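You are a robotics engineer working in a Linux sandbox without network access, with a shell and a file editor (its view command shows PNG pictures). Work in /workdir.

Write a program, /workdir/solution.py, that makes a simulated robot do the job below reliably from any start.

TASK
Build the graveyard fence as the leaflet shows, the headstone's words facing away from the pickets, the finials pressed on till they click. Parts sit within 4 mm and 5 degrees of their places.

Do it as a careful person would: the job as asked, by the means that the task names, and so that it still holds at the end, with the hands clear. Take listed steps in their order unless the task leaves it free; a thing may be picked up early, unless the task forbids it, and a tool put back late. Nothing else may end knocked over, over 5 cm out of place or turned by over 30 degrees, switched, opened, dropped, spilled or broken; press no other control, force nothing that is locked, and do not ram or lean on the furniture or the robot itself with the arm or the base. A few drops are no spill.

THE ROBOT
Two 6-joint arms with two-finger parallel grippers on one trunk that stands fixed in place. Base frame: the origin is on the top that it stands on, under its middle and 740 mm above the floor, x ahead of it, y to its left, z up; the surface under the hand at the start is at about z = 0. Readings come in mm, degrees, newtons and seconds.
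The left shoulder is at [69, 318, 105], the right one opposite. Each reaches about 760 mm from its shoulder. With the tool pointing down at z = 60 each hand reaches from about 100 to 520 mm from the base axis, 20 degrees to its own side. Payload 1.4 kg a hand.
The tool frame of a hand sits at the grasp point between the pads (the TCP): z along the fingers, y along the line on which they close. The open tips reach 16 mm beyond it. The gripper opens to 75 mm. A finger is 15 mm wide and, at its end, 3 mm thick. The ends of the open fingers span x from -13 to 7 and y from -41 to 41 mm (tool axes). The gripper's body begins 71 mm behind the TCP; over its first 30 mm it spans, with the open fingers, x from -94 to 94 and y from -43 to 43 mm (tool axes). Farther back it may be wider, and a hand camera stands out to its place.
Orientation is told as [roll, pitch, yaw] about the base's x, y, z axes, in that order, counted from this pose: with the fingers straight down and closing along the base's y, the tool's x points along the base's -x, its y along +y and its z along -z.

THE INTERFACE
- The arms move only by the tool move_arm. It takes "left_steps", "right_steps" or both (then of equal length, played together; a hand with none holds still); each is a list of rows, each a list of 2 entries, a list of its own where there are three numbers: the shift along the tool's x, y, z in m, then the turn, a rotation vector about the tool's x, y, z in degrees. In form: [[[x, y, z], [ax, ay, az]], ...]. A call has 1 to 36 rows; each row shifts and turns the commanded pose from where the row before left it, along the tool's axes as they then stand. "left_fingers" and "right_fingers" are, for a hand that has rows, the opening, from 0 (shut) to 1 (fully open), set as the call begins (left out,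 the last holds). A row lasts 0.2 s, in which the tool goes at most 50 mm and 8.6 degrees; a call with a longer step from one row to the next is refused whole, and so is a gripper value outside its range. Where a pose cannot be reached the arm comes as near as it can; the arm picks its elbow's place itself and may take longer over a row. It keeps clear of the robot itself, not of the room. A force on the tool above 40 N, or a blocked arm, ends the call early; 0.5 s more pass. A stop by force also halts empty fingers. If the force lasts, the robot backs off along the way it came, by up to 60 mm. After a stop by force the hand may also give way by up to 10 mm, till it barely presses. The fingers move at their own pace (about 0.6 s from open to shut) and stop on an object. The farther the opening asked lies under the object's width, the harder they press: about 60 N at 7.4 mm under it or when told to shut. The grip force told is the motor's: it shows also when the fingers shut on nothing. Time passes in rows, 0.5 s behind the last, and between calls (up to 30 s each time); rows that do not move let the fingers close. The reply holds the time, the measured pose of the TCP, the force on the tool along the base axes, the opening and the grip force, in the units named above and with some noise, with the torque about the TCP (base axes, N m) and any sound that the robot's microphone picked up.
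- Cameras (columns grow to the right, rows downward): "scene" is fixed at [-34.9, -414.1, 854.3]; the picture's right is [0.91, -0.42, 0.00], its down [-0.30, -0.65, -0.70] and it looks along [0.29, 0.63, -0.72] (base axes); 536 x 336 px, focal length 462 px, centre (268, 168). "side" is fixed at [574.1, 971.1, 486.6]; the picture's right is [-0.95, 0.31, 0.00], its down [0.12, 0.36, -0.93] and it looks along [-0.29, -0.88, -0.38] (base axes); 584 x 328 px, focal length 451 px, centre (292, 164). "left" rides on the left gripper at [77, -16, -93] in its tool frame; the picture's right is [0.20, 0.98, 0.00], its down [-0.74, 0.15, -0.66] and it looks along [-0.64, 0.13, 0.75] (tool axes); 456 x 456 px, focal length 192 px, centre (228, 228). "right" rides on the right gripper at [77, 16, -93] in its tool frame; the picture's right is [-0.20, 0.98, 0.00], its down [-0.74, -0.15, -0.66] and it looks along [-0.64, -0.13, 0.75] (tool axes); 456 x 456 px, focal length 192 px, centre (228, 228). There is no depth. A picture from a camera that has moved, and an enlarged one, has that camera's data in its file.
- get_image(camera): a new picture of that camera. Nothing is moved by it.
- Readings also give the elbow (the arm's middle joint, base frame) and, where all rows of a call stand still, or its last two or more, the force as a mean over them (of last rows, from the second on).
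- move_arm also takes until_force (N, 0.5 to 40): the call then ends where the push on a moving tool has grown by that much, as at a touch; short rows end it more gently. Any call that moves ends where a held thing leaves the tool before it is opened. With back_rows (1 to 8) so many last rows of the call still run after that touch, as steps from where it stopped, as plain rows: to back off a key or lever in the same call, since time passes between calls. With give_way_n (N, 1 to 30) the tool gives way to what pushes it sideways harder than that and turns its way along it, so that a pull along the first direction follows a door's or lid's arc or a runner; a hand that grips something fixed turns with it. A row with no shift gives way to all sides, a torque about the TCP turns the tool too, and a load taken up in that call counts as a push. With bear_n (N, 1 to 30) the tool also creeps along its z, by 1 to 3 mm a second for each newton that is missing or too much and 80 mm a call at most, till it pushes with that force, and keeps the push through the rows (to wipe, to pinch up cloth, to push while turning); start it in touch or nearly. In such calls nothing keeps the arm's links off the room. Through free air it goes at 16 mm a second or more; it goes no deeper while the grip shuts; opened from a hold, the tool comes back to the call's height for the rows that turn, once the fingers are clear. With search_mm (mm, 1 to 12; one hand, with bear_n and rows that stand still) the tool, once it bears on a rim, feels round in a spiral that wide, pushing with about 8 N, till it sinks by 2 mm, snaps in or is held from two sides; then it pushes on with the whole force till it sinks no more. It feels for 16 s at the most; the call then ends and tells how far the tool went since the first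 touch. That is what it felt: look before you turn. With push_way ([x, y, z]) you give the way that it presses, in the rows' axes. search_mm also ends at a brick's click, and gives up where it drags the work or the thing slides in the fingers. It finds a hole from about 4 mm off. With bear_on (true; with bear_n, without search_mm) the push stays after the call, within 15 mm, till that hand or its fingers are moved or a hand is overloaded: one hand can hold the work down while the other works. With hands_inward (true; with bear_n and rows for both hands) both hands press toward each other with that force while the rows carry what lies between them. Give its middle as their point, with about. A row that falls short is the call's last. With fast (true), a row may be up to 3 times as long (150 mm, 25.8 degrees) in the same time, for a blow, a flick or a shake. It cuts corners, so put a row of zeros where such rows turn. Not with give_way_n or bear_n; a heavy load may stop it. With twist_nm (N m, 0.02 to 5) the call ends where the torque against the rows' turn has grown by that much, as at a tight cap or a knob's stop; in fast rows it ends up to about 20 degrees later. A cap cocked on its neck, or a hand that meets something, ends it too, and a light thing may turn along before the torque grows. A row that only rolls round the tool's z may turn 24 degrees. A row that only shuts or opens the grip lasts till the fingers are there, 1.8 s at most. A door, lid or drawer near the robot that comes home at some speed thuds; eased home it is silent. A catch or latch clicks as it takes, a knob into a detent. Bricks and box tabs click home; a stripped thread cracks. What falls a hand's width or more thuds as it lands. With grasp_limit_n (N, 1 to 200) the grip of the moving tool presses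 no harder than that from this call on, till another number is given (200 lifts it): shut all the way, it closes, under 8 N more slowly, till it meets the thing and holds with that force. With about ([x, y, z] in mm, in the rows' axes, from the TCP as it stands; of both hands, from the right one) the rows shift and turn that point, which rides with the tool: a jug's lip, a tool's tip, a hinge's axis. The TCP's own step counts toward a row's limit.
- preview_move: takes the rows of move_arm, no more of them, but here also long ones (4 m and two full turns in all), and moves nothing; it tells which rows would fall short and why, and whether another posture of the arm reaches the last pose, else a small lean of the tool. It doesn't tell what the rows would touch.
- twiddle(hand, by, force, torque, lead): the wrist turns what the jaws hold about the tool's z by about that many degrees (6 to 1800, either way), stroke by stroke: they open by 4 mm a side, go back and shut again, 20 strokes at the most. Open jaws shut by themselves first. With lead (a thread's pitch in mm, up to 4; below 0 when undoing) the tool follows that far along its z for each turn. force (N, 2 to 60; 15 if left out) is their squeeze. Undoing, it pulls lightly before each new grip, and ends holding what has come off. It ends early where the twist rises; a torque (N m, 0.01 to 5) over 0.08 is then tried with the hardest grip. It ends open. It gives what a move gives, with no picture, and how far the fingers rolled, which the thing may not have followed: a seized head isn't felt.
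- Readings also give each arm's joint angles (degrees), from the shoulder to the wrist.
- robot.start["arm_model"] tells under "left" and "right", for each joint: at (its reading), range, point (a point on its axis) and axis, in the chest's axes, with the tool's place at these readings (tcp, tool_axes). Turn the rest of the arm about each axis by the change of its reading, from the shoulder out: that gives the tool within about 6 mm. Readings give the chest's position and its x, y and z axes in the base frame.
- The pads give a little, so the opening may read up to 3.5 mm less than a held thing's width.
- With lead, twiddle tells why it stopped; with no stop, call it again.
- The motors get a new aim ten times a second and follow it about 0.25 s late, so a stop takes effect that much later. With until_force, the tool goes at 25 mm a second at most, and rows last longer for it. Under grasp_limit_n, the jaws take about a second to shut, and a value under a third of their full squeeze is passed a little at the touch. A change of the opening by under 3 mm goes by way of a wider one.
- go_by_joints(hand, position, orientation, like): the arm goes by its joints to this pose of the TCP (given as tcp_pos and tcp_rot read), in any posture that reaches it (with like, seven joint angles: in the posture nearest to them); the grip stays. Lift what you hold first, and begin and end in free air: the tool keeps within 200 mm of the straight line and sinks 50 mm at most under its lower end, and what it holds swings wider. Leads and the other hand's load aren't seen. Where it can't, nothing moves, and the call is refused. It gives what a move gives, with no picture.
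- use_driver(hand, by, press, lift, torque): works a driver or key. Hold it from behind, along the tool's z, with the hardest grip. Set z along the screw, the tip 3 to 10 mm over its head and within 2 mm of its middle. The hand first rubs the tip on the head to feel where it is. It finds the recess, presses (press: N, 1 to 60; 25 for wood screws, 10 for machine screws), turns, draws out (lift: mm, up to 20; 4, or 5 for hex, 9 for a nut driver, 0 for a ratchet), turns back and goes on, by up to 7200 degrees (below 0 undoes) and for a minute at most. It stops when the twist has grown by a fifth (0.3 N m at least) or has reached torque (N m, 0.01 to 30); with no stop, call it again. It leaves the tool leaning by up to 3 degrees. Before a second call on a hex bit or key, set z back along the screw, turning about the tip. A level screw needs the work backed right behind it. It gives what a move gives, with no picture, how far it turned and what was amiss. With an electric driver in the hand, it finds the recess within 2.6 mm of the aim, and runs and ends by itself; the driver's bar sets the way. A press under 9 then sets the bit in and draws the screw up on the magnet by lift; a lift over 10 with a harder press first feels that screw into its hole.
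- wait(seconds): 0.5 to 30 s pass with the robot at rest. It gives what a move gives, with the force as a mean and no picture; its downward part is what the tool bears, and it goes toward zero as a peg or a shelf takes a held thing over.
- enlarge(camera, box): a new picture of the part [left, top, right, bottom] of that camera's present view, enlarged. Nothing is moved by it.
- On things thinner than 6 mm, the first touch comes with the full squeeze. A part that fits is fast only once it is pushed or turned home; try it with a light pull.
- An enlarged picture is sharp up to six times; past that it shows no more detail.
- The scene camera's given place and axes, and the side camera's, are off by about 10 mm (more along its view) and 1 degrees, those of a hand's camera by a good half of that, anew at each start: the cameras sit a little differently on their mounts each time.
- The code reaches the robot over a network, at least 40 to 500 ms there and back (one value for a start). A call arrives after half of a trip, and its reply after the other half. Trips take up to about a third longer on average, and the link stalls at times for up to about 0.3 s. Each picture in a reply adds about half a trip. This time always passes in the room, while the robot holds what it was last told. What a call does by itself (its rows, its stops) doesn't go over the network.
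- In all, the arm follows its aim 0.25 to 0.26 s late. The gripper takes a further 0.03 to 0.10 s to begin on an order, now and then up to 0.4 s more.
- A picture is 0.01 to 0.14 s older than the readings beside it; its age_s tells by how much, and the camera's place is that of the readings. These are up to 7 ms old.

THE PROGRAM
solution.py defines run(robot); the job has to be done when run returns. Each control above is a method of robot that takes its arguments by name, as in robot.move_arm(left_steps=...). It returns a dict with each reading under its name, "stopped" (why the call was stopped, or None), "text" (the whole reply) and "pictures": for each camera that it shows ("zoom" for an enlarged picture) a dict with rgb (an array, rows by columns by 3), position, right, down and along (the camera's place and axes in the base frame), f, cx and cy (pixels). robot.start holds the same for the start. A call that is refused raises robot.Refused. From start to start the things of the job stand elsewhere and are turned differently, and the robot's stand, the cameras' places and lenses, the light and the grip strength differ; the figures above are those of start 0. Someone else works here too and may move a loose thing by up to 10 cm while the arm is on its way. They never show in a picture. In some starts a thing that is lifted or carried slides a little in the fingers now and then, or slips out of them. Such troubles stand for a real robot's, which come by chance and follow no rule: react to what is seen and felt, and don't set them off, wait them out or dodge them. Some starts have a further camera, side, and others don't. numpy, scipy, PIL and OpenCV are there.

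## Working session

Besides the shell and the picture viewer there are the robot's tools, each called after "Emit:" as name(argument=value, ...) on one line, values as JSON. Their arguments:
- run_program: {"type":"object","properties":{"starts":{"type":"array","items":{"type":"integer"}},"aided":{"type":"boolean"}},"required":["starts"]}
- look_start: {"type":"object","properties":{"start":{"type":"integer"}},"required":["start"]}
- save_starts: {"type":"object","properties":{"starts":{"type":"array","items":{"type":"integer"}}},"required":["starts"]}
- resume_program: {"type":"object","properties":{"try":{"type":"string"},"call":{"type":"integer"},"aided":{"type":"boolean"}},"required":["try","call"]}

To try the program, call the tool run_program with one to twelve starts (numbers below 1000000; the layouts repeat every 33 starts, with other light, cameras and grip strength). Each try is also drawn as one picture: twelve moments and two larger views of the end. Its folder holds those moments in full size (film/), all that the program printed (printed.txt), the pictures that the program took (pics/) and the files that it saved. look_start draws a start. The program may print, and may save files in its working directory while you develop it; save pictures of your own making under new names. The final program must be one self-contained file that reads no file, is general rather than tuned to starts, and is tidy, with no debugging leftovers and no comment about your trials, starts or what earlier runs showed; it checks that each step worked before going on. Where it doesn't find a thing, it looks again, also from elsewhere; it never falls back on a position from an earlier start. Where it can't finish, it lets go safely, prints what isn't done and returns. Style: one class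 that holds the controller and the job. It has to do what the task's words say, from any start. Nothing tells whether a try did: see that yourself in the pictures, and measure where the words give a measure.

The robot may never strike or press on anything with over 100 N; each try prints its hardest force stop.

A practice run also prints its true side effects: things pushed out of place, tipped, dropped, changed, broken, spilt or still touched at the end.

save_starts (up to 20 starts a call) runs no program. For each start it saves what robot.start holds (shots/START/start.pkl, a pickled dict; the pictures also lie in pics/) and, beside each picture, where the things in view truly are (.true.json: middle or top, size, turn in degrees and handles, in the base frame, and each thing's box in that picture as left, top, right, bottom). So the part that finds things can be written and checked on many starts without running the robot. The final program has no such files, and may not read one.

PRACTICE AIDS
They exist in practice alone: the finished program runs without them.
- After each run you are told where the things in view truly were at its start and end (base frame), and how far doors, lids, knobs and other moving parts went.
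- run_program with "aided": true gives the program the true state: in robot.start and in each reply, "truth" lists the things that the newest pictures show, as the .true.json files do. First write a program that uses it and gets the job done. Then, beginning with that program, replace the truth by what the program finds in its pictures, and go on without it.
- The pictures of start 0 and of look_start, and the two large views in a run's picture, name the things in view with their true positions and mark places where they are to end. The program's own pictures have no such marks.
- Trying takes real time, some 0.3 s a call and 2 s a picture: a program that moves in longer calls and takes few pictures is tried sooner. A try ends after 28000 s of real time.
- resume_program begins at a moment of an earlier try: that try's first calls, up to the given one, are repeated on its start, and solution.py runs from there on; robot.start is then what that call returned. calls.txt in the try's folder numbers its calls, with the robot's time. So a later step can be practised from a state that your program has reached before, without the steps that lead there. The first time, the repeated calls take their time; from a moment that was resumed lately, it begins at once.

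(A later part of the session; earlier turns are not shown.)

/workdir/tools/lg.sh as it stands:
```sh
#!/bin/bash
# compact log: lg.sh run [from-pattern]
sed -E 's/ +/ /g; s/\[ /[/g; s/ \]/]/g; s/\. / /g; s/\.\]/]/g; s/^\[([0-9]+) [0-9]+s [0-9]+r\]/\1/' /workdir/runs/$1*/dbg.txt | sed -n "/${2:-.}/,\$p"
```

View /workdir/runs/027_start413/film.png

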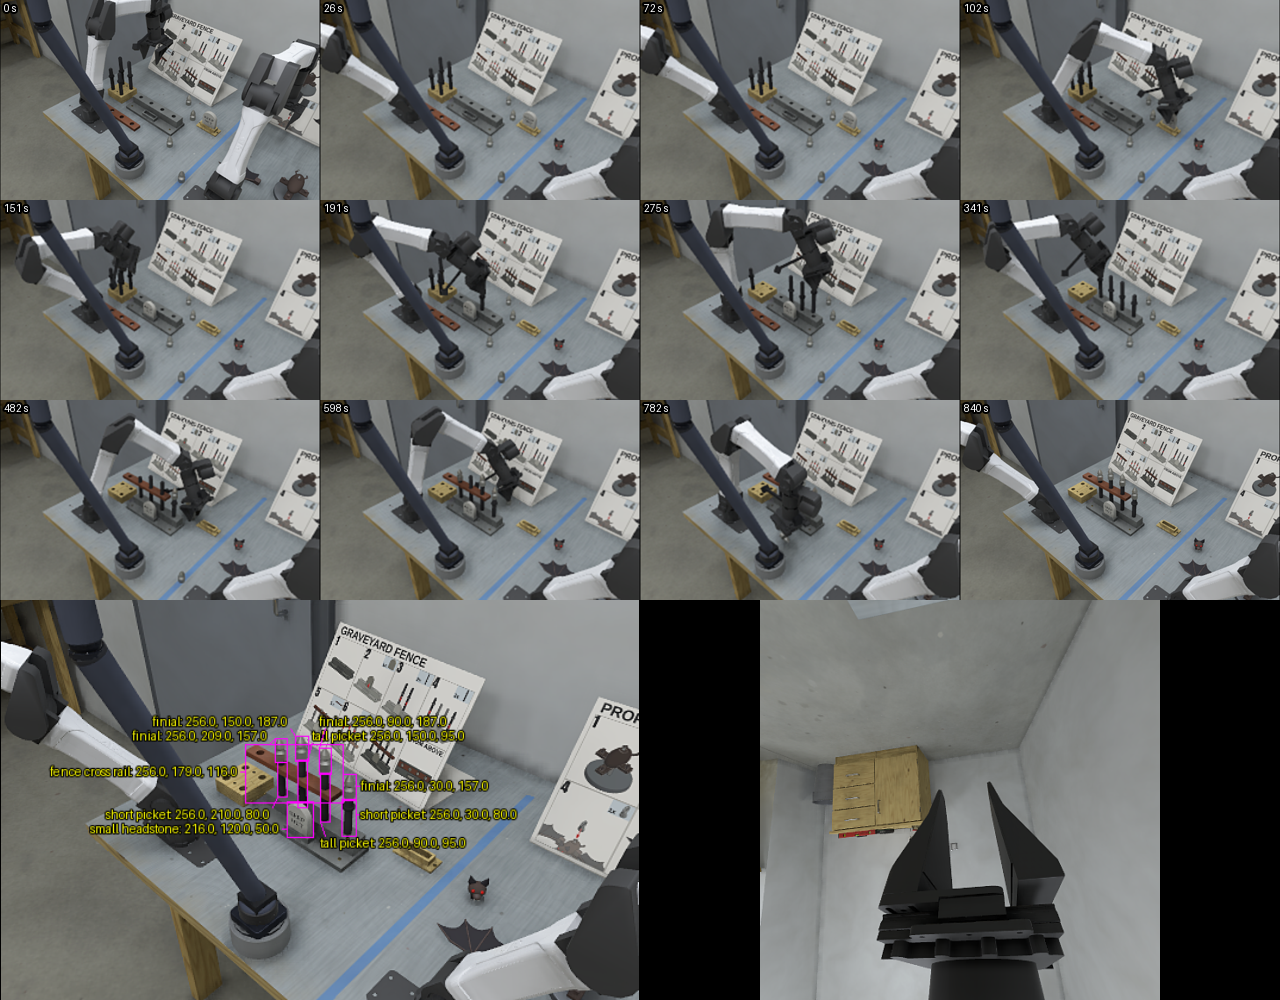

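```bash
cd /workdir && cat src/e_job.py
```

```text
    # ------------------------------------------------------------ handling one part

    def look(self, around=None, doubtful=()):
        """Takes in a picture from the hand and, if points are given, close-ups of them."""
        pictures = [self.snap(self.side)]
        marks = self.orient(pictures[0], doubtful)
        if around is not None:
            pictures += [self.snap(camera, around, 14) for camera in self.fixed
                         if self.shows(camera, around)]
        if self.held:
            self.loosen(self.held, IN_HAND)
        if self.held or doubtful or len(pictures) > 1:
            marks = self.absorb(pictures, doubtful=doubtful)
        for name, (share, count) in marks.items():
            standing = name not in ("base", self.held) and self.state[name][2, 3] < 2
            if standing and share < EXACT and count > 60:
                marks[name] = self.mend(pictures, name, share), count
        if self.held and marks.get(self.held, (1, 0))[0] < 0.8:
            self.loosen(self.held, SLIPPED)
            steps = lattice(span(10, 1), [0], span(10, 1), [0], span(16, 1), [0])
            seed = self.align(pictures, [self.held], self.tool() @ shift(z=5), steps)
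            marks.update(self.absorb(pictures, [self.held], seed))
            if marks[self.held][0] < 0.45 and marks[self.held][1] > 60:
                raise RuntimeError(f"{self.held} has shifted in the hand")
        return marks

    def mend(self, pictures, name, share):
        """Looks whether a thing on the table that fits poorly fits well a little way off. Tells
        the share of its outline that is found in the end."""
        state, doubt = dict(self.state), self.doubt.copy()
        self.put(name, state[name], np.multiply(ON_TABLE, (4, 4, 1, 1, 1, 1)))
        steps = lattice(span(30, 2), span(30, 2), [0], [0], [0], span(8, 2))
        seed = self.align(pictures, [name], shift(*self.middle(name)), steps)
        better = self.fit(pictures, [name], seed).get(name, [0])[0]
        self.note("MEND", name, round(share, 2), round(better, 2), untwist(inv(state[name]) @ self.state[name]))  #D
        if (better > max(share + 0.12, 0.85)
                and not self.crowded(self.things[name], self.state[name], -3, (name, *HOUSED))):
            return better
        self.state, self.doubt = state, doubt
        return share

    def reconsider(self):
        """After a miss, trusts less in what the earlier pictures have told."""
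        for name in self.landmarks()[1:]:
            self.loosen(name, np.multiply(NUDGED, 2))
        for camera in (self.side, *self.fixed):
            self.mistrust(camera)
        self.calibrated.discard(self.side)

    def shows(self, camera, points):
        """Whether a fixed camera has a useful view of these points."""
        large = {name: body for name, body in self.bodies().items() if body[0] not in GRIPS}
        return self.in_sight(self.lens[camera], points, large).mean() > 0.25

    def confirm(self, names, closely=False):
        """Looks at these parts, and forgets the place of each that is not there."""
        for name in names:
            self.loosen(name, NUDGED)
        around = np.concatenate([self.skin(name) for name in names]) if closely else None
        marks = self.look(around, names)
        gone = [name for name, (share, count) in marks.items()
                if name in names and share < PRESENT and count > 25]
        for name in gone:
            self.forget(name)
        if gone:
            raise RuntimeError(f"{gone[0]} is not where it was")

    def forget(self, name):
        self.last_seen[name] = self.middle(name)
        del self.things[name]
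        self.held = None if self.held == name else self.held
        self.words_known &= name != "stone"

    def locate(self, name):
        """Finds a missing part: first near where it was seen last, then on the whole table."""
        if name not in self.things:
            self.park()
            near = self.around(self.last_seen[name], 180) if name in self.last_seen else ()
            if not (len(near) and self.track(name, near, 3) or self.track(name)):
                raise RuntimeError(f"{name} was not found")
        if name == "stone" and not self.words_known:
            self.read_words()

    def seat(self, name):
        """Where a part belongs."""
        owner, offset = self.seats[name]
        return self.state[owner] @ offset

    def offset(self, name, seat):
        """How far a part is from a seat: sideways and upward at its foot, and by what angle."""
        off = inv(seat) @ self.place(name)
        spins = turn(2, np.arange(0, 360, SYMMETRY[self.things[name]]))
        angle = (np.degrees(np.arccos(min(off[2, 2], 1))) if len(spins) > 2
                 else np.linalg.norm(untwist(off @ spins)[:, 3:], axis=1).min())
        return np.hypot(*off[:2, 3]), off[2, 3], angle

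    def in_place(self, name):
        """Whether a part sits in its seat; a finial must also have clicked."""
        aside, above, angle = self.offset(name, self.seat(name))
        self.note(" OFFSET", name, np.array([aside, above, angle]), name in self.clicked)  #D
        return (aside < 3 and abs(above) < 2.2 and angle < 4
                and (name not in FINIALS or name in self.clicked))

    def plans(self, name, seat, entry, takes=None):
        """The ways to take a part that also let it be set down at a seat, best first. Each has
        a score, a grip and the readings on the way down to the part. takes keeps the ways down
        from one call to the next."""
        found, takes = [], {} if takes is None else takes
        for number, grip in enumerate(sorted(GRIPS[self.things[name]], key=lambda g: g["cost"])):
            if found and grip["cost"] > 23 - max(plan[0] for plan in found):
                break
            if number not in takes:
                takes[number] = self.approaches(name, self.state[name], grip["pose"] @ grip["cant"],
                                                RISE, grip["opening"])[:4]
            gives = takes[number] and self.approaches(name, seat, grip["pose"], entry + HOVER,
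                                                      grip["width"] + RELEASE)
            if gives:
                found += [(score + gives[0][0] - grip["cost"], dict(grip, pose=spin @ grip["pose"]),
                           column) for score, spin, column in takes[number]]
        return best_first(found)

    def take(self, name, plans):
        """Grips a part, looking at it on the way down."""
        self.note(" plans", name, [(round(float(p[0])), round(p[1]["cost"], 1)) for p in plans[:4]])  #D
        grip = next((grip for _, grip, column in plans[:14]
                     if self.travel(column, grip["opening"])), None)
        if grip is None:
            raise RuntimeError(f"{name} can't be reached")

        def over(height):
            return shift(z=height) @ self.state[name] @ grip["pose"] @ grip["cant"]

        pads = lattice([0], (-15, 15), [8])
        self.confirm([name], True)
        self.slide(over(22))
        self.settle(self.must_reach(over(22)), pads, (grip["opening"] - grip["width"]) / 4)
        self.shake(self.must_reach(over(0)), 18, self.joints[self.side])
        self.confirm([name])
        self.settle(self.must_reach(over(0)), pads, 1.8)
        self.note(" grasp", name, untwist(self.state[name]), "err", untwist(inv(over(0)) @ self.tool()), self.joints[self.side])  #D
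        off = carry(inv(self.tool()) @ over(0), [0, 0, 0])
        self.play([self.command[self.side]] * 3, 0)
        self.held, self.grip = name, dict(grip, tries=0)
        self.put(name, shift(off[0], 0, off[2]) @ inv(grip["pose"]), (2, 0.4, 2, 1.5, 2, 1.5))
        self.check_grip()

    def gripping(self):
        return -4.5 < self.width[self.side] - self.grip["width"] < 3

    def check_grip(self):
        if not self.gripping():
            raise RuntimeError(f"{self.held} is not held well")

    def lift(self):
        """Works the held part loose, raises it and sees how it sits in the hand."""
        self.shake(self.must_reach(shift(z=14) @ self.tool()), 6, self.joints[self.side])
        self.slide(shift(z=RISE - 12) @ self.tool(), 16)
        self.check_grip()
        self.look(self.skin(self.held))
        self.note(" inhand", untwist(self.state[self.held] @ self.grip["pose"]), self.width[self.side])  #D

    def deliveries(self, seat, entry):
        """The ways down to a seat with the part as it now sits in the hand."""
        return self.approaches(self.held, seat, inv(self.state[self.held]), entry + HOVER,
                               self.grip["width"] + RELEASE)

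    def bring(self, seat, entry):
        """Carries the held part to above a seat. Tells its turn about its own axis there."""
        for _, spin, column in self.deliveries(seat, entry)[:10]:
            if self.travel(column):
                self.check_grip()
                self.look()
                return spin
        raise RuntimeError(f"there is no way to set {self.held} down")

    def line_up(self, seat, height, within=2.0):
        """Holds the part's foot right over a seat; seat() tells where that is now thought to be."""
        name = self.held
        skin = SHAPES[self.things[name]]["skin"]
        foot = skin[(carry(seat(), skin)[:, 2] < seat()[2, 3] + 5) & (np.abs(skin[:, 1]) < 50)]
        for round_ in range(4):
            tool = shift(z=height) @ seat() @ inv(self.state[name])
            joints, points = self.must_reach(tool), carry(self.state[name], foot)
            miss = self.miss(joints, points)
            self.note("  line", round(miss, 1), untwist(inv(seat()) @ self.place(name)), "inhand", untwist(self.state[name] @ self.grip["pose"]))  #D
            if round_ and miss < within:
                return
            if miss > 8:
                self.shake(joints, 18, self.joints[self.side])
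            self.settle(joints, points, 0.85 * within)
            self.check_grip()
            self.look(np.r_[self.skin(name), carry(seat(), foot) + [0, 0, height - 20]])

    def lower(self, seat, height, count):
        """Works the held part down toward this height over its seat. Tells how high it is left."""
        side, tool = self.side, shift(z=height) @ seat @ inv(self.state[self.held])
        self.shake(self.must_reach(tool), count, self.command[side] - self.trim[side])
        self.note("  lower", height, untwist(inv(seat) @ self.place(self.held)), self.reply[side + "_wrist_force"], self.width[side])  #D
        self.check_grip()
        return self.offset(self.held, seat)[1]

    def press(self, seat):
        """Pushes the held part straight down, harder each time, till it is home."""
        name, side = self.held, self.side
        joints = self.must_reach(seat @ inv(self.state[name]))
        frames = chain(side, joints)
        axes, points = joint_lines(side, frames)
        give = np.degrees(np.cross(axes, points - carry(frames[6], [0, 0, 8]))[:, 2] / STIFFNESS)
        for force in (6, 10, 15, 20) if name in FINIALS else (5,):
            if name in self.clicked or name not in FINIALS and self.offset(name, seat)[1] < 1:
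                return
            if not self.allowed([joints + give * (force + 2) / 1000]):
                return
            self.shake(joints + give * force / 1000, 10, self.command[side] - self.trim[side])
            self.note("  press", force, untwist(inv(seat) @ self.place(name)), self.reply[side + "_wrist_force"], self.width[side])  #D

    def enter(self, name):
        """Brings the held part to its seat and starts it in. Each time that it lands on the rim,
        the aim moves on along a spiral and allows for how the part drifts as it comes down."""
        entry, probe, drift = ENTRY[self.things[name]], PROBE[self.things[name]], np.zeros(2)
        spin = self.bring(self.seat(name), entry)

        def seat():
            return self.seat(name) @ shift(*aim) @ spin

        for _ in range(6):
            count = self.misses[name, "rim"] % 12
            aim = turn(2, 137.5 * count)[:2, 0] * probe * np.sqrt(count) - drift
            self.line_up(seat, entry + 5, 1.2 if count else 2)
            if self.lower(seat(), entry - 11, 16) < entry - 5 and self.offset(name, seat())[0] < 6:
                return
            self.misses[name, "rim"] += 1
            landed = (inv(self.seat(name)) @ self.place(name))[:2, 3]
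            drift = (drift + np.clip(landed - aim, -1.5, 1.5)) / 2
            self.slide(shift(z=entry + 8 - self.offset(name, seat())[1]) @ self.tool())
            self.look()
        self.reconsider()
        raise RuntimeError(f"{name} does not go in")

    def push_home(self, name):
        """Takes a part that has been started in all the way down, and lets it go."""
        seat, spins = self.seat(name), turn(2, np.arange(0, 360, SYMMETRY[self.things[name]]))
        spins = turn(2, np.arange(360)) if len(spins) > 2 else spins
        seat = max(seat @ spins, key=lambda place: place[:3, 0] @ self.place(name)[:3, 0])
        if self.offset(name, seat)[1] > 36:
            self.lower(seat, 26, 20)
        if self.lower(seat, -4, 14) > 8:
            self.lower(seat, -4, 14)
        self.press(seat)
        self.let_go(ENTRY[self.things[name]] + HOVER)

    def let_go(self, rise=RISE):
        """Takes the push off, opens the fingers, lifts the hand and looks at the part."""
        name, side = self.held, self.side
        self.play(np.linspace(self.command[side], self.joints[side] + self.trim[side], 3)[1:])
        place = self.place(name)
        self.play([self.command[side]] * 2, min(self.width[side] + RELEASE, 75))
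        self.held = None
        self.put(name, place, (1.5, 1.5, 3, 1.5, 1.5, 1.5))
        self.slide(shift(z=max(rise, RISE)) @ self.tool(), 16)
        self.confirm([name], True)

    # ------------------------------------------------------------ parts that lie badly

    def foresee(self, name, place):
        """The score with which a part at this place can be fitted in its turn, if need be after
        it has been stood up."""
        kept = dict(self.state), self.side, self.held
        for other in list(self.seats)[:list(self.seats).index(name)]:
            self.state[other] = self.seat(other)
        self.state[name], self.side, self.held = place, "left", None
        scores = [plan[0] for plan in self.plans(name, self.seat(name), ENTRY[self.things[name]])]
        if not scores and place[2, 2] < 0.5:
            upright = shift(*place[:2, 3]) @ turn(2, bearing((place - FOOT["left"])[:, 3]))
            scores = [plan[0] - 25 for spin in (0, 180)
                      for plan in self.plans(name, upright @ turn(2, spin), 20)]
        self.state, self.side, self.held = kept
        return max(scores, default=-np.inf)

    def free_places(self, name):
        """Poses in which a part can rest on the bare table beside the base, the nearest first.
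        Lying down, it points away from the working arm."""
        kind, cells = self.things[name], self.around(self.state["base"][:3, 3], 230)[::3]
        foot = self.state["left", "foot"][:3, 3]
        cells = cells[np.linalg.norm(cells - foot, axis=1) > 210]
        for cell in sorted(cells, key=lambda cell: np.linalg.norm(cell - self.middle(name))):
            for rest, period in RESTS[kind]:
                for heading in self.random.permutation(span(90, 30))[:3 if period else 1]:
                    place = shift(*cell[:2]) @ turn(2, bearing(cell - foot) + heading) @ rest
                    if not self.crowded(kind, place, 32, (name,)):
                        yield from place @ turn(2, np.arange(0, SYMMETRY[kind], 180))

    def best_place(self, name, drop=0):
        """A score and a free place to which the hand can move a part, to be fitted from there."""
        options, takes, easy, ease = [], {}, 0, EASY[self.things[name]]
        for place in islice(self.free_places(name), 100):
            above = shift(z=drop) @ place
            ways = self.deliveries(above, 20) if self.held else self.plans(name, above, 20, takes)
            if ways:
                lack = np.clip(ease - self.foresee(name, place), 0, 70)
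                options.append((min(ways[0][0], ease) + ways[0][0] / 10 - lack, above))
                easy += lack == 0
            if easy == 2 or not (self.held or any(takes.values())):
                break
        return max(options, key=lambda option: option[0], default=(-np.inf, None))

    def set_down(self, place, depth=0):
        """Stands the held part on the table, or in a socket of this depth, and lets it go."""
        place = place @ self.bring(place, max(depth, 20))
        self.line_up(lambda: place, depth + 7)
        if self.lower(place, -2, 14 + depth // 2) > 12 and depth:
            raise RuntimeError(f"{self.held} does not go back into its socket")
        self.let_go()

    def relocate(self, name, least=-np.inf):
        """Moves a part to a free place, if a hand can do that with more than the least score."""
        kept, choice = (self.joints, self.side), None
        self.joints = dict(self.parking)
        for self.side, cost in (("left", 0), ("right", 10)):
            cost += 6 * self.misses[name, self.side]
            if least < 18 - cost:
                score, place = self.best_place(name)
                if score - cost > least:
                    least, choice = score - cost, (self.side, place)
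        self.joints, self.side = kept
        if choice:
            side, place = choice
            self.note(" RELOCATE", name, side, round(least), untwist(place))  #D
            self.misses[name, side] += 1
            self.change_hand(side)
            self.take(name, self.plans(name, place, 20))
            self.lift()
            self.set_down(place)
            self.change_hand("left")
        return choice is not None

    def dislodge(self, name):
        """Moves a part that can't be fitted from where it lies, or else a loose one in its way."""
        self.inspect([name])
        beside = [other for other in self.undone() if other in self.things and other != name
                  and gap(self.skin(name)[None], *self.bodies()[other])[0] < 30]
        if not any(self.relocate(part) for part in [name] + beside):
            raise RuntimeError(f"no hand can get at {name}")

    def change_hand(self, side):
        if side != self.side:
            self.park()
            self.side = side
        if side not in self.calibrated:
            self.calibrate_arm()

    def back_off(self):
        """After a mishap: brings the command back to where the arm is, and gets clear."""
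        side, reply = self.side, self.reply
        if self.held and not self.gripping():
            self.forget(self.held)
        with suppress(self.robot.Refused):
            joints = solve_joints(side, inv(FOOT[side]) @ read_tool(reply, side))
            self.read(self.robot.go_by_joints(
                hand=side, position=reply[side + "_tcp_pos"], orientation=reply[side + "_tcp_rot"],
                like=reply[side + "_joint angles"]))
            self.command[side] = self.joints[side] if self.reply["stopped"] else joints
        with suppress(RuntimeError, self.robot.Refused):
            if not self.held and (reply[side + "_finger_force"] > 5 or self.width[side] < 5):
                self.play([self.command[side]] * 2, min(self.width[side] + RELEASE, 75))
            raised = self.must_reach(shift(z=40) @ self.tool())
            here, there = self.room(np.array([self.joints[side], raised]))
            if here < min(there + 2, TRAVEL_ROOM - 4):
                self.slide(shift(z=40) @ self.tool())

    # ------------------------------------------------------------ the job

    def insist(self, step, *args):
        """Repeats a step till it tells that it is done, or the same mishap has come three times."""
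        mishaps = Counter()
        for _ in range(12):
            try:
                if step(*args):
                    return True
            except (RuntimeError, self.robot.Refused) as mishap:
                self.note("MISHAP", mishap, self.width[self.side], self.tool()[:3, 3])  #D
                self.back_off()
                self.checkpoint("")  #D
                mishaps[str(mishap)] += 1
                if mishaps[str(mishap)] == 1:
                    print(f"Setback: {mishap}")
                if mishaps[str(mishap)] == 3:
                    break
        return False

    def empty_hand(self):
        """Puts down what a failed attempt has left in the hand: a picket back in the block if it
        can go there, anything else on the table."""
        name = self.held
        for socket in self.sockets(self.things[name]) if name in PICKETS else ():
            if (self.held and not self.crowded(self.things[name], socket, 0, (name, "block"))
                    and self.deliveries(socket, SOCKET_DEPTH)):
                self.set_down(socket, SOCKET_DEPTH)
        for drop in (0, 20, 45):
            place = self.best_place(name, drop)[1] if self.held else None
            if place is not None:
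                self.set_down(place)
        if self.held:
            raise RuntimeError(f"there is no place to put {name} down")
        self.change_hand("left")
        return True

    def make_handy(self, name):
        """Moves a loose part in good time if it would be out of reach in its turn."""
        self.empty_hand()
        self.locate(name)
        score = self.foresee(name, self.state[name])
        self.note(" foresee", name, round(score, 1))  #D
        if score < EASY[self.things[name]] - 7:
            self.relocate(name, score + 7)
        return True

    def fit_part(self, name):
        """One try at putting a part in its place. Tells whether it is there. A part that is still
        in the hand after two tries is put down and taken anew."""
        if self.held != name or self.side != "left" or self.grip["tries"] >= 2:
            self.empty_hand()
            self.locate(name)
            if self.in_place(name):
                return True
            plans = self.plans(name, self.seat(name), ENTRY[self.things[name]])
            if not plans and not self.started(name):
                self.dislodge(name)
                return False
            self.take(name, plans)
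            if not self.started(name):
                self.lift()
        self.grip["tries"] += 1
        if not self.started(name):
            self.enter(name)
        self.push_home(name)
        if not self.in_place(name):
            self.reconsider()
            self.calibrate_arm()
            self.inspect([name])
        return self.in_place(name)

    def started(self, name):
        """Whether a part is already part of the way into its seat."""
        aside, above, angle = self.offset(name, self.seat(name))
        return aside < 5 and above < ENTRY[self.things[name]] - 5 and angle < 10

    def read_leaflet(self):
        """Gives each part its seat, in the leaflet's order: name -> (what it sits on, where)."""
        self.seats["stone"] = "base", shift(-40, 0, 12)
        base, foot = self.state["base"], FOOT["left"][:3, 3]
        for names, holes in ((PICKETS[:2], HOLES[1:3]), (PICKETS[2:], HOLES[::3])):
            names = sorted(names, key=lambda name: name in self.things
                           and np.linalg.norm(self.middle(name) - base[:3, 3]))
            holes = sorted(holes, key=lambda y: -np.linalg.norm(carry(base, [0, y, 0]) - foot))
            self.seats.update({name: ("base", shift(0, y, 12)) for name, y in zip(names, holes)})
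        pickets = list(self.seats)[1:]
        self.seats["rail"] = "base", shift(z=110)
        for name, picket in zip(FINIALS, pickets[2:] + pickets[:2]):
            top = SHAPES[picket.split()[0]]["high"][2]
            self.seats[name] = picket, shift(z=top - ENTRY["finial"])

    def inspect(self, names):
        """Looks at these parts from the hand and with the fixed cameras."""
        cells = np.concatenate([self.skin(name)[::10] for name in names])
        for _ in self.hand_views(cells, 1):
            self.confirm(names, True)

    def review(self):
        """Checks that the parts that were fitted are still there."""
        self.empty_hand()
        fitted = sorted(set(PARTS) - set(self.undone()))
        if fitted:
            self.inspect(fitted)
        return True

    def assemble(self):
        """Fits the parts in their order. Only a finial may be passed over."""
        for name in self.seats:
            self.note("=====", name); self.checkpoint(name)  #D
            if not self.insist(self.fit_part, name) and name not in FINIALS:
                return

    def undone(self):
        """The parts that are not in their places."""
        return [name for name in PARTS
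                if not (name in self.seats and name in self.things and self.in_place(name))]

    def work(self):
        """Clears the loose parts out of tight corners, then builds and checks the fence."""
        for name in FINIALS + ["rail"]:
            self.insist(self.make_handy, name)
        for _ in range(3):
            self.assemble()
            self.insist(self.review)
            if not self.undone():
                return

    def build(self):
        """Does the whole job, ends with the hands clear, and tells how it went."""
        if self.insist(self.survey):
            self.read_leaflet()
            self.checkpoint("")  #D
            self.work()
            self.insist(self.empty_hand)
        self.insist(self.park)
        undone = self.undone()
        print("Not done: " + ", ".join(undone) if undone else "The fence is built.")
        self.note("END", undone)  #D


def run(robot):
    FenceBuilder(robot).build()
```

```bash
cd /workdir && tools/lg.sh 027_start413 | cut -c1-260 | head -45; echo ...; tools/lg.sh 027_start413 "===== rail" | cut -c1-300 | head -50
```

```text
3 look [1] ['left'] finger+:1.00/68 finger-:0.97/76
3 look [2] ['right'] finger+:1.00/69 finger-:0.93/74
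4 rated base [(0.79, 0.74, 0.95, 311, 232, 105), (0.54, 0.51, 0.7, 289, 233, 105), (0.53, 0.5, 0.68, 291, 233, 105), (0.49, 0.37, 0.72, 306, 233, 165)]
4 close ('base', 0.79, 0.74, 0.95, 308, 234, 106)
4 found base scene 0.79 [218.5 107.3 22] [0 0 100]
4 rated block [(0.77, 0.81, 0.94, 87, 226, 307), (0.77, 0.8, 0.95, 86, 228, 305), (0.76, 0.8, 0.93, 88, 225, 307), (0.76, 0.8, 0.92, 89, 224, 305)]
4 close ('block', 0.75, 0.79, 0.92, 89, 228, 308)
4 found block scene 0.75 [227.8 309.5 16.8] [0 0.1 100]
4 rated filled-holder [(0.5, 0.76, 0.41, 124, 305, -97), (0.46, 0.48, 0.62, 120, 303, -98), (0.4, 0.52, 0.46, 123, 301, -97), (0.38, 0.43, 0.5, 129, 303, -96)]
4 close ('filled-holder', 0.77, 0.79, 0.93, 122, 307, -99)
4 found filled-holder scene 0.77 [308.5 -99.4 41] [0 0 100]
4 rated rail [(0.82, 0.89, 0.99, 73, 120, 221), (0.46, 0.5, 0.61, 109, 118, 161)]
4 close ('leaflet 0', 0.32, 0.31, 0.52, 120, 526, 174) ('leaflet 0', 0.89, 0.95, 1.0, 121, 529, 158)
4 found leaflet 0 scene 0.89 [529.4 160.3 136.3] [1 1.6 100]
4 close ('leaflet 1', 0.11, 0.21, 0.22, 96, 531, -124) ('leaflet 1', 0.8, 0.94, 1.0, 35, 582, -453)
4 found leaflet 1 scene 0.8 [583.4 -453 138.4] [0.9 -0.4 100]
5 look [3] ['side'] base:0.84/247 block:0.86/145 filled-holder:0.86/83
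5 rated rail [(0.84, 0.9, 1.0, 88, 120, 221), (0.53, 0.6, 0.71, 68, 119, 160), (0.53, 0.6, 0.71, 68, 118, 160), (0.38, 0.45, 0.65, 37, 322, -173)]
6 close ('rail', 0.62, 0.69, 0.72, 137, 119, 161)
7 close ('rail', 0.62, 0.69, 0.72, 140, 119, 161)
7 found rail side 0.62 [119.3 160.8 6] [0 0.1 100]
8 look [4] ['scene'] base:0.96/100 block:0.89/208
8 rated tall [(0.86, 0.95, 0.98, 103, 259, 284), (0.72, 0.8, 0.83, 104, 259, 340), (0.57, 0.66, 0.68, 104, 203, 340), (0.36, 0.41, 0.51, 98, 203, 285)]
9 close ('tall 0', 0.86, 0.94, 0.97, 112, 259, 284) ('short', 0.74, 0.85, 0.85, 91, 259, 284)
9 found tall 0 scene 0.86 [259.1 284.3 88.5] [0.2 0.1 100]
10 close ('tall 1', 0.71, 0.8, 0.82, 110, 259, 340) ('short', 0.56, 0.66, 0.67, 90, 259, 340)
10 found tall 1 scene 0.71 [259.2 339.9 88.4] [0.2 0.1 100]
10 rated short [(0.84, 0.93, 0.98, 83, 203, 340), (0.81, 0.95, 0.96, 48, 203, 284)]
11 close ('short 0', 0.85, 0.94, 0.98, 94, 203, 341)
11 found short 0 scene 0.85 [203.1 340.6 73.4] [0.1 0 100]
12 close ('short 1', 0.82, 0.95, 0.96, 51, 203, 284)
12 found short 1 scene 0.82 [202.7 284.4 73.5] [0.1 0 100]
12 travel [75.7 1.6 78.2 79.5 98.6 21.9] 1
16 look [5] ['left'] base:0.37/340 filled-holder:0.58/149 rail:0.00/12
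16 look [6] ['left'] base:0.96/346 filled-holder:0.93/148 rail:0.00/13
16 WIDE left [0.44, 0.95] 494.0
16 travel [23.8 -10 106.4 80.8 102.6 53] 1
19 look [7] ['left'] base:0.89/382 block:0.94/137 rail:0.93/122 short0:0.96/46 short1:0.98/42 tall0:0.97/36 tall1:1.00/18
19 travel [23.6 -13.9 102.4 79.7 81.9 -23.3] 1
22 look [8] ['left'] base:0.93/532 block:0.60/68 filled-holder:0.81/108 rail:0.53/120 short1:0.82/68 tall0:0.93/101 tall1:1.00/24
22 travel [-135 33.6 30.2 76.4 90 -0] 1
26 look [9] ['scene'] base:0.96/308 block:0.97/74 filled-holder:0.93/123 rail:0.59/162 short0:0.97/32 short1:1.00/17 tall0:1.00/40 tall1:1.00/34
27 look [10] ['side'] base:0.89/204 block:0.96/121 filled-holder:0.86/80 rail:0.71/121 short0:0.92/26 short1:1.00/29 tall0:1.00/43 tall1:1.00/41
28 look [11] ['scene'] base:0.99/500 block:1.00/57 filled-holder:0.99/249 rail:0.60/247
28 rated finial [(0.72, 0.74, 0.96, 57, 141, -45), (0.71, 0.72, 0.98, 51, 312, -21), (0.67, 0.63, 0.96, 68, 52, -171), (0.39, 0.55, 0.58, 33, 20, -16)]
...
230 ===== rail
230 OFFSET rail [128.3 -110.2 0.3] False
230 plans rail [(1, np.float64(6.8)), (-2, np.float64(10.0)), (-4, np.float64(11.6)), (-6, np.float64(9.8))]
230 travel [60.2 -15.6 129.3 60.3 82.8 -30.1] 3
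233 look [117] ['left'] base:0.81/240 finial0:0.96/45 holder:0.93/15 stone:0.96/110 tall0:1.00/84 tall1:1.00/49
235 look [118, 119, 120] ['left', 'scene', 'side'] base:0.87/758 finial0:0.97/86 holder:0.92/12 rail:0.63/714 stone:0.91/235 tall0:1.00/112 tall1:1.00/49 block:0.97/144 finial1:1.00/18 short0:1.00/21
235 MEND rail 0.63 0.63 [-0 -0 0 0 0 0]
239 look [121] ['left'] base:0.81/163 finial0:0.93/54 short1:0.95/37 stone:0.88/86 tall0:0.89/44
239 look [122] ['left'] base:0.77/163 finial0:0.93/54 rail:0.66/182 short1:0.95/37 stone:0.86/86 tall0:0.89/44
239 MEND rail 0.66 0.64 [0 -0.1 0.1 -0 0 0]
239 grasp rail [119.2 162 0.3 0.9 0.1 -179.9] err [0.8 -0.5 0.4 1.2 0.3 -0.1] [60.2 -11.1 139 46.3 82.2 -30.4]
244 look [123] ['left'] base:0.86/235 finial0:0.94/17 finial1:0.82/11 holder:0.87/15 short1:1.00/40 stone:0.91/109 tall0:1.00/90 tall1:0.98/41
246 look [124, 125, 126] ['left', 'scene', 'side'] base:0.88/755 finial0:0.96/26 finial1:0.93/104 holder:0.94/84 rail:0.69/594 short1:1.00/50 stone:0.90/264 tall0:1.00/169 tall1:0.98/65 block:0.97/73 finial2:0.75/28 short0:0.94/47
246 look [127, 128, 129] ['left', 'scene', 'side'] rail:0.69/592
246 inhand [-0.6 -0.3 -1 -1.1 -0.5 0.4] 30.8
246 travel [46.5 3.7 80 83 79.3 -43.7] 3
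249 look [130] ['left'] base:0.53/103 finial0:0.89/44 finial2:0.97/37 finial3:0.88/40 short1:0.96/25 stone:0.85/33 tall0:0.75/16 tall1:0.55/11
249 look [131] ['left'] base:0.51/101 finial0:0.89/44 finial2:0.97/37 finial3:0.87/39 short1:0.96/25 stone:0.85/33 tall0:0.73/15 tall1:0.55/11
249 WIDE left [0.53, 0.51] 101.0
249 look [132] ['left'] base:0.51/103 finial0:0.89/45 finial2:0.97/37 finial3:0.88/43 rail:0.61/157 short1:0.96/26 stone:0.85/33 tall0:0.79/14 tall1:0.60/10
249 look [133] ['left'] rail:0.45/149
249 MISHAP rail has shifted in the hand 30.8 [233.5 50.3 213.4]
251 travel [46.2 5.7 77.5 85.5 78.5 -44] 1
254 look [134] ['left'] base:0.59/91 finial0:0.91/47 finial2:0.91/35 finial3:0.97/38 short1:0.96/28 stone:0.68/31 tall0:0.71/14 tall1:0.50/10
254 look [135] ['left'] base:0.61/90 finial0:0.91/46 finial2:0.91/35 finial3:0.97/37 rail:0.65/153 short1:0.96/28 stone:0.73/30 tall0:0.71/14
254 look [136] ['left'] rail:0.47/147
254 line 11.1 [-3.1 5.1 82.9 5.6 6.5 0.2] inhand [-0.5 -0.4 -0.3 -1.8 0.4 0.3]
257 look [137] ['left'] base:0.66/91 finial0:0.87/47 finial2:0.88/34 finial3:0.96/52 short1:1.00/15 stone:0.95/56 tall0:0.91/11
259 look [138, 139, 140] ['left', 'scene', 'side'] base:0.72/115 finial0:0.92/73 finial2:0.91/34 finial3:0.98/81 rail:0.72/673 short1:1.00/83 stone:0.95/56 tall0:0.94/70 block:1.00/71 short0:0.83/109 tall1:0.62/77 finial1:0.12/24 holder:0.05/64
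259 MEND holder 0.05 0.22 [26.6 5.4 0.1 -0 0 -1.5]
259 look [141, 142, 143] ['left', 'scene', 'side'] rail:0.72/675
259 line 2.2 [-2.1 1.1 66.3 5.4 2.8 -0.5] inhand [-0.7 -0.2 -0.8 -0.6 -0.5 0.2]
261 settle 2.3 [35 5 -78 47 61 53] [-26 -4 -3 -25 -13 -26]
263 settle 2.0 [33 -20 -31 33 26 12] [-9 -15 -18 -9 -0 -21]
265 settle 0.9 [11 22 -21 36 11 9] [-4 -4 -29 9 5 -16]
266 look [144] ['left'] base:0.68/98 finial0:0.93/41 finial2:0.89/37 finial3:0.96/54 short1:0.86/21 stone:0.74/35 tall0:0.91/11
268 look [145, 146, 147] ['left', 'scene', 'side'] base:0.69/123 finial0:0.92/64 finial2:0.92/37 finial3:0.98/82 rail:0.72/673 short1:0.97/91 stone:0.79/34 tall0:0.94/67 block:1.00/73 short0:0.84/107 tall1:0.61/77 finial1:0.12/24 holder:0.09/91
268 MEND holder 0.09 0.16 [26.6 -5.9 0 0 0 -3]
268 look [148, 149, 150] ['left', 'scene', 'side'] rail:0.71/674
268 line 1.5 [-1.3 2.2 67 4.8 4.3 -0.1] inhand [-0.8 -0.2 -0.8 -0.6 -0.7 0.2]
270 lower 56 [-1.2 1 54.8 2 1.7 -0.1] [-0.3, -0.3, 0.1] 30.8
272 lower 26 [-0.1 -0.1 26.6 -0.1 -0.1 0] [1.8, -0.9, 0.1] 30.8
274 lower -4 [0.8 -0.3 0.7 -0 0 -0.2] [0.7, -0.9, 2.3] 30.8
278 look [151] ['left'] base:0.69/93 finial0:0.81/42 finial1:0.88/43 finial2:0.86/36 finial3:0.98/52 holder:0.94/106 short1:1.00/19 stone:0.72/32 tall0:0.96/26 tall1:0.91/46
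280 look [152, 153, 154] ['left', 'scene', 'side'] base:0.88/368 finial0:0.93/149 finial1:0.93/164 finial2:0.89/36 finial3:0.98/256 holder:0.94/195 rail:0.64/544 short1:1.00/103 stone:0.89/251 tall0:0.98/109 tall1:0.97/145 block:0.99/118 short0:0.83/83
280 OFFSET rail [0.5 0.2 0.2] False
280 OFFSET rail [0.5 0.2 0.2] False
280 ===== finial 0
280 OFFSET finial 0 [112.4 -133.1 0.1] False
280 plans finial 0 [(20, np.float64(0.4)), (20, np.float64(0.4)), (19, np.float64(0.4)), (19, np.float64(0.4))]
```

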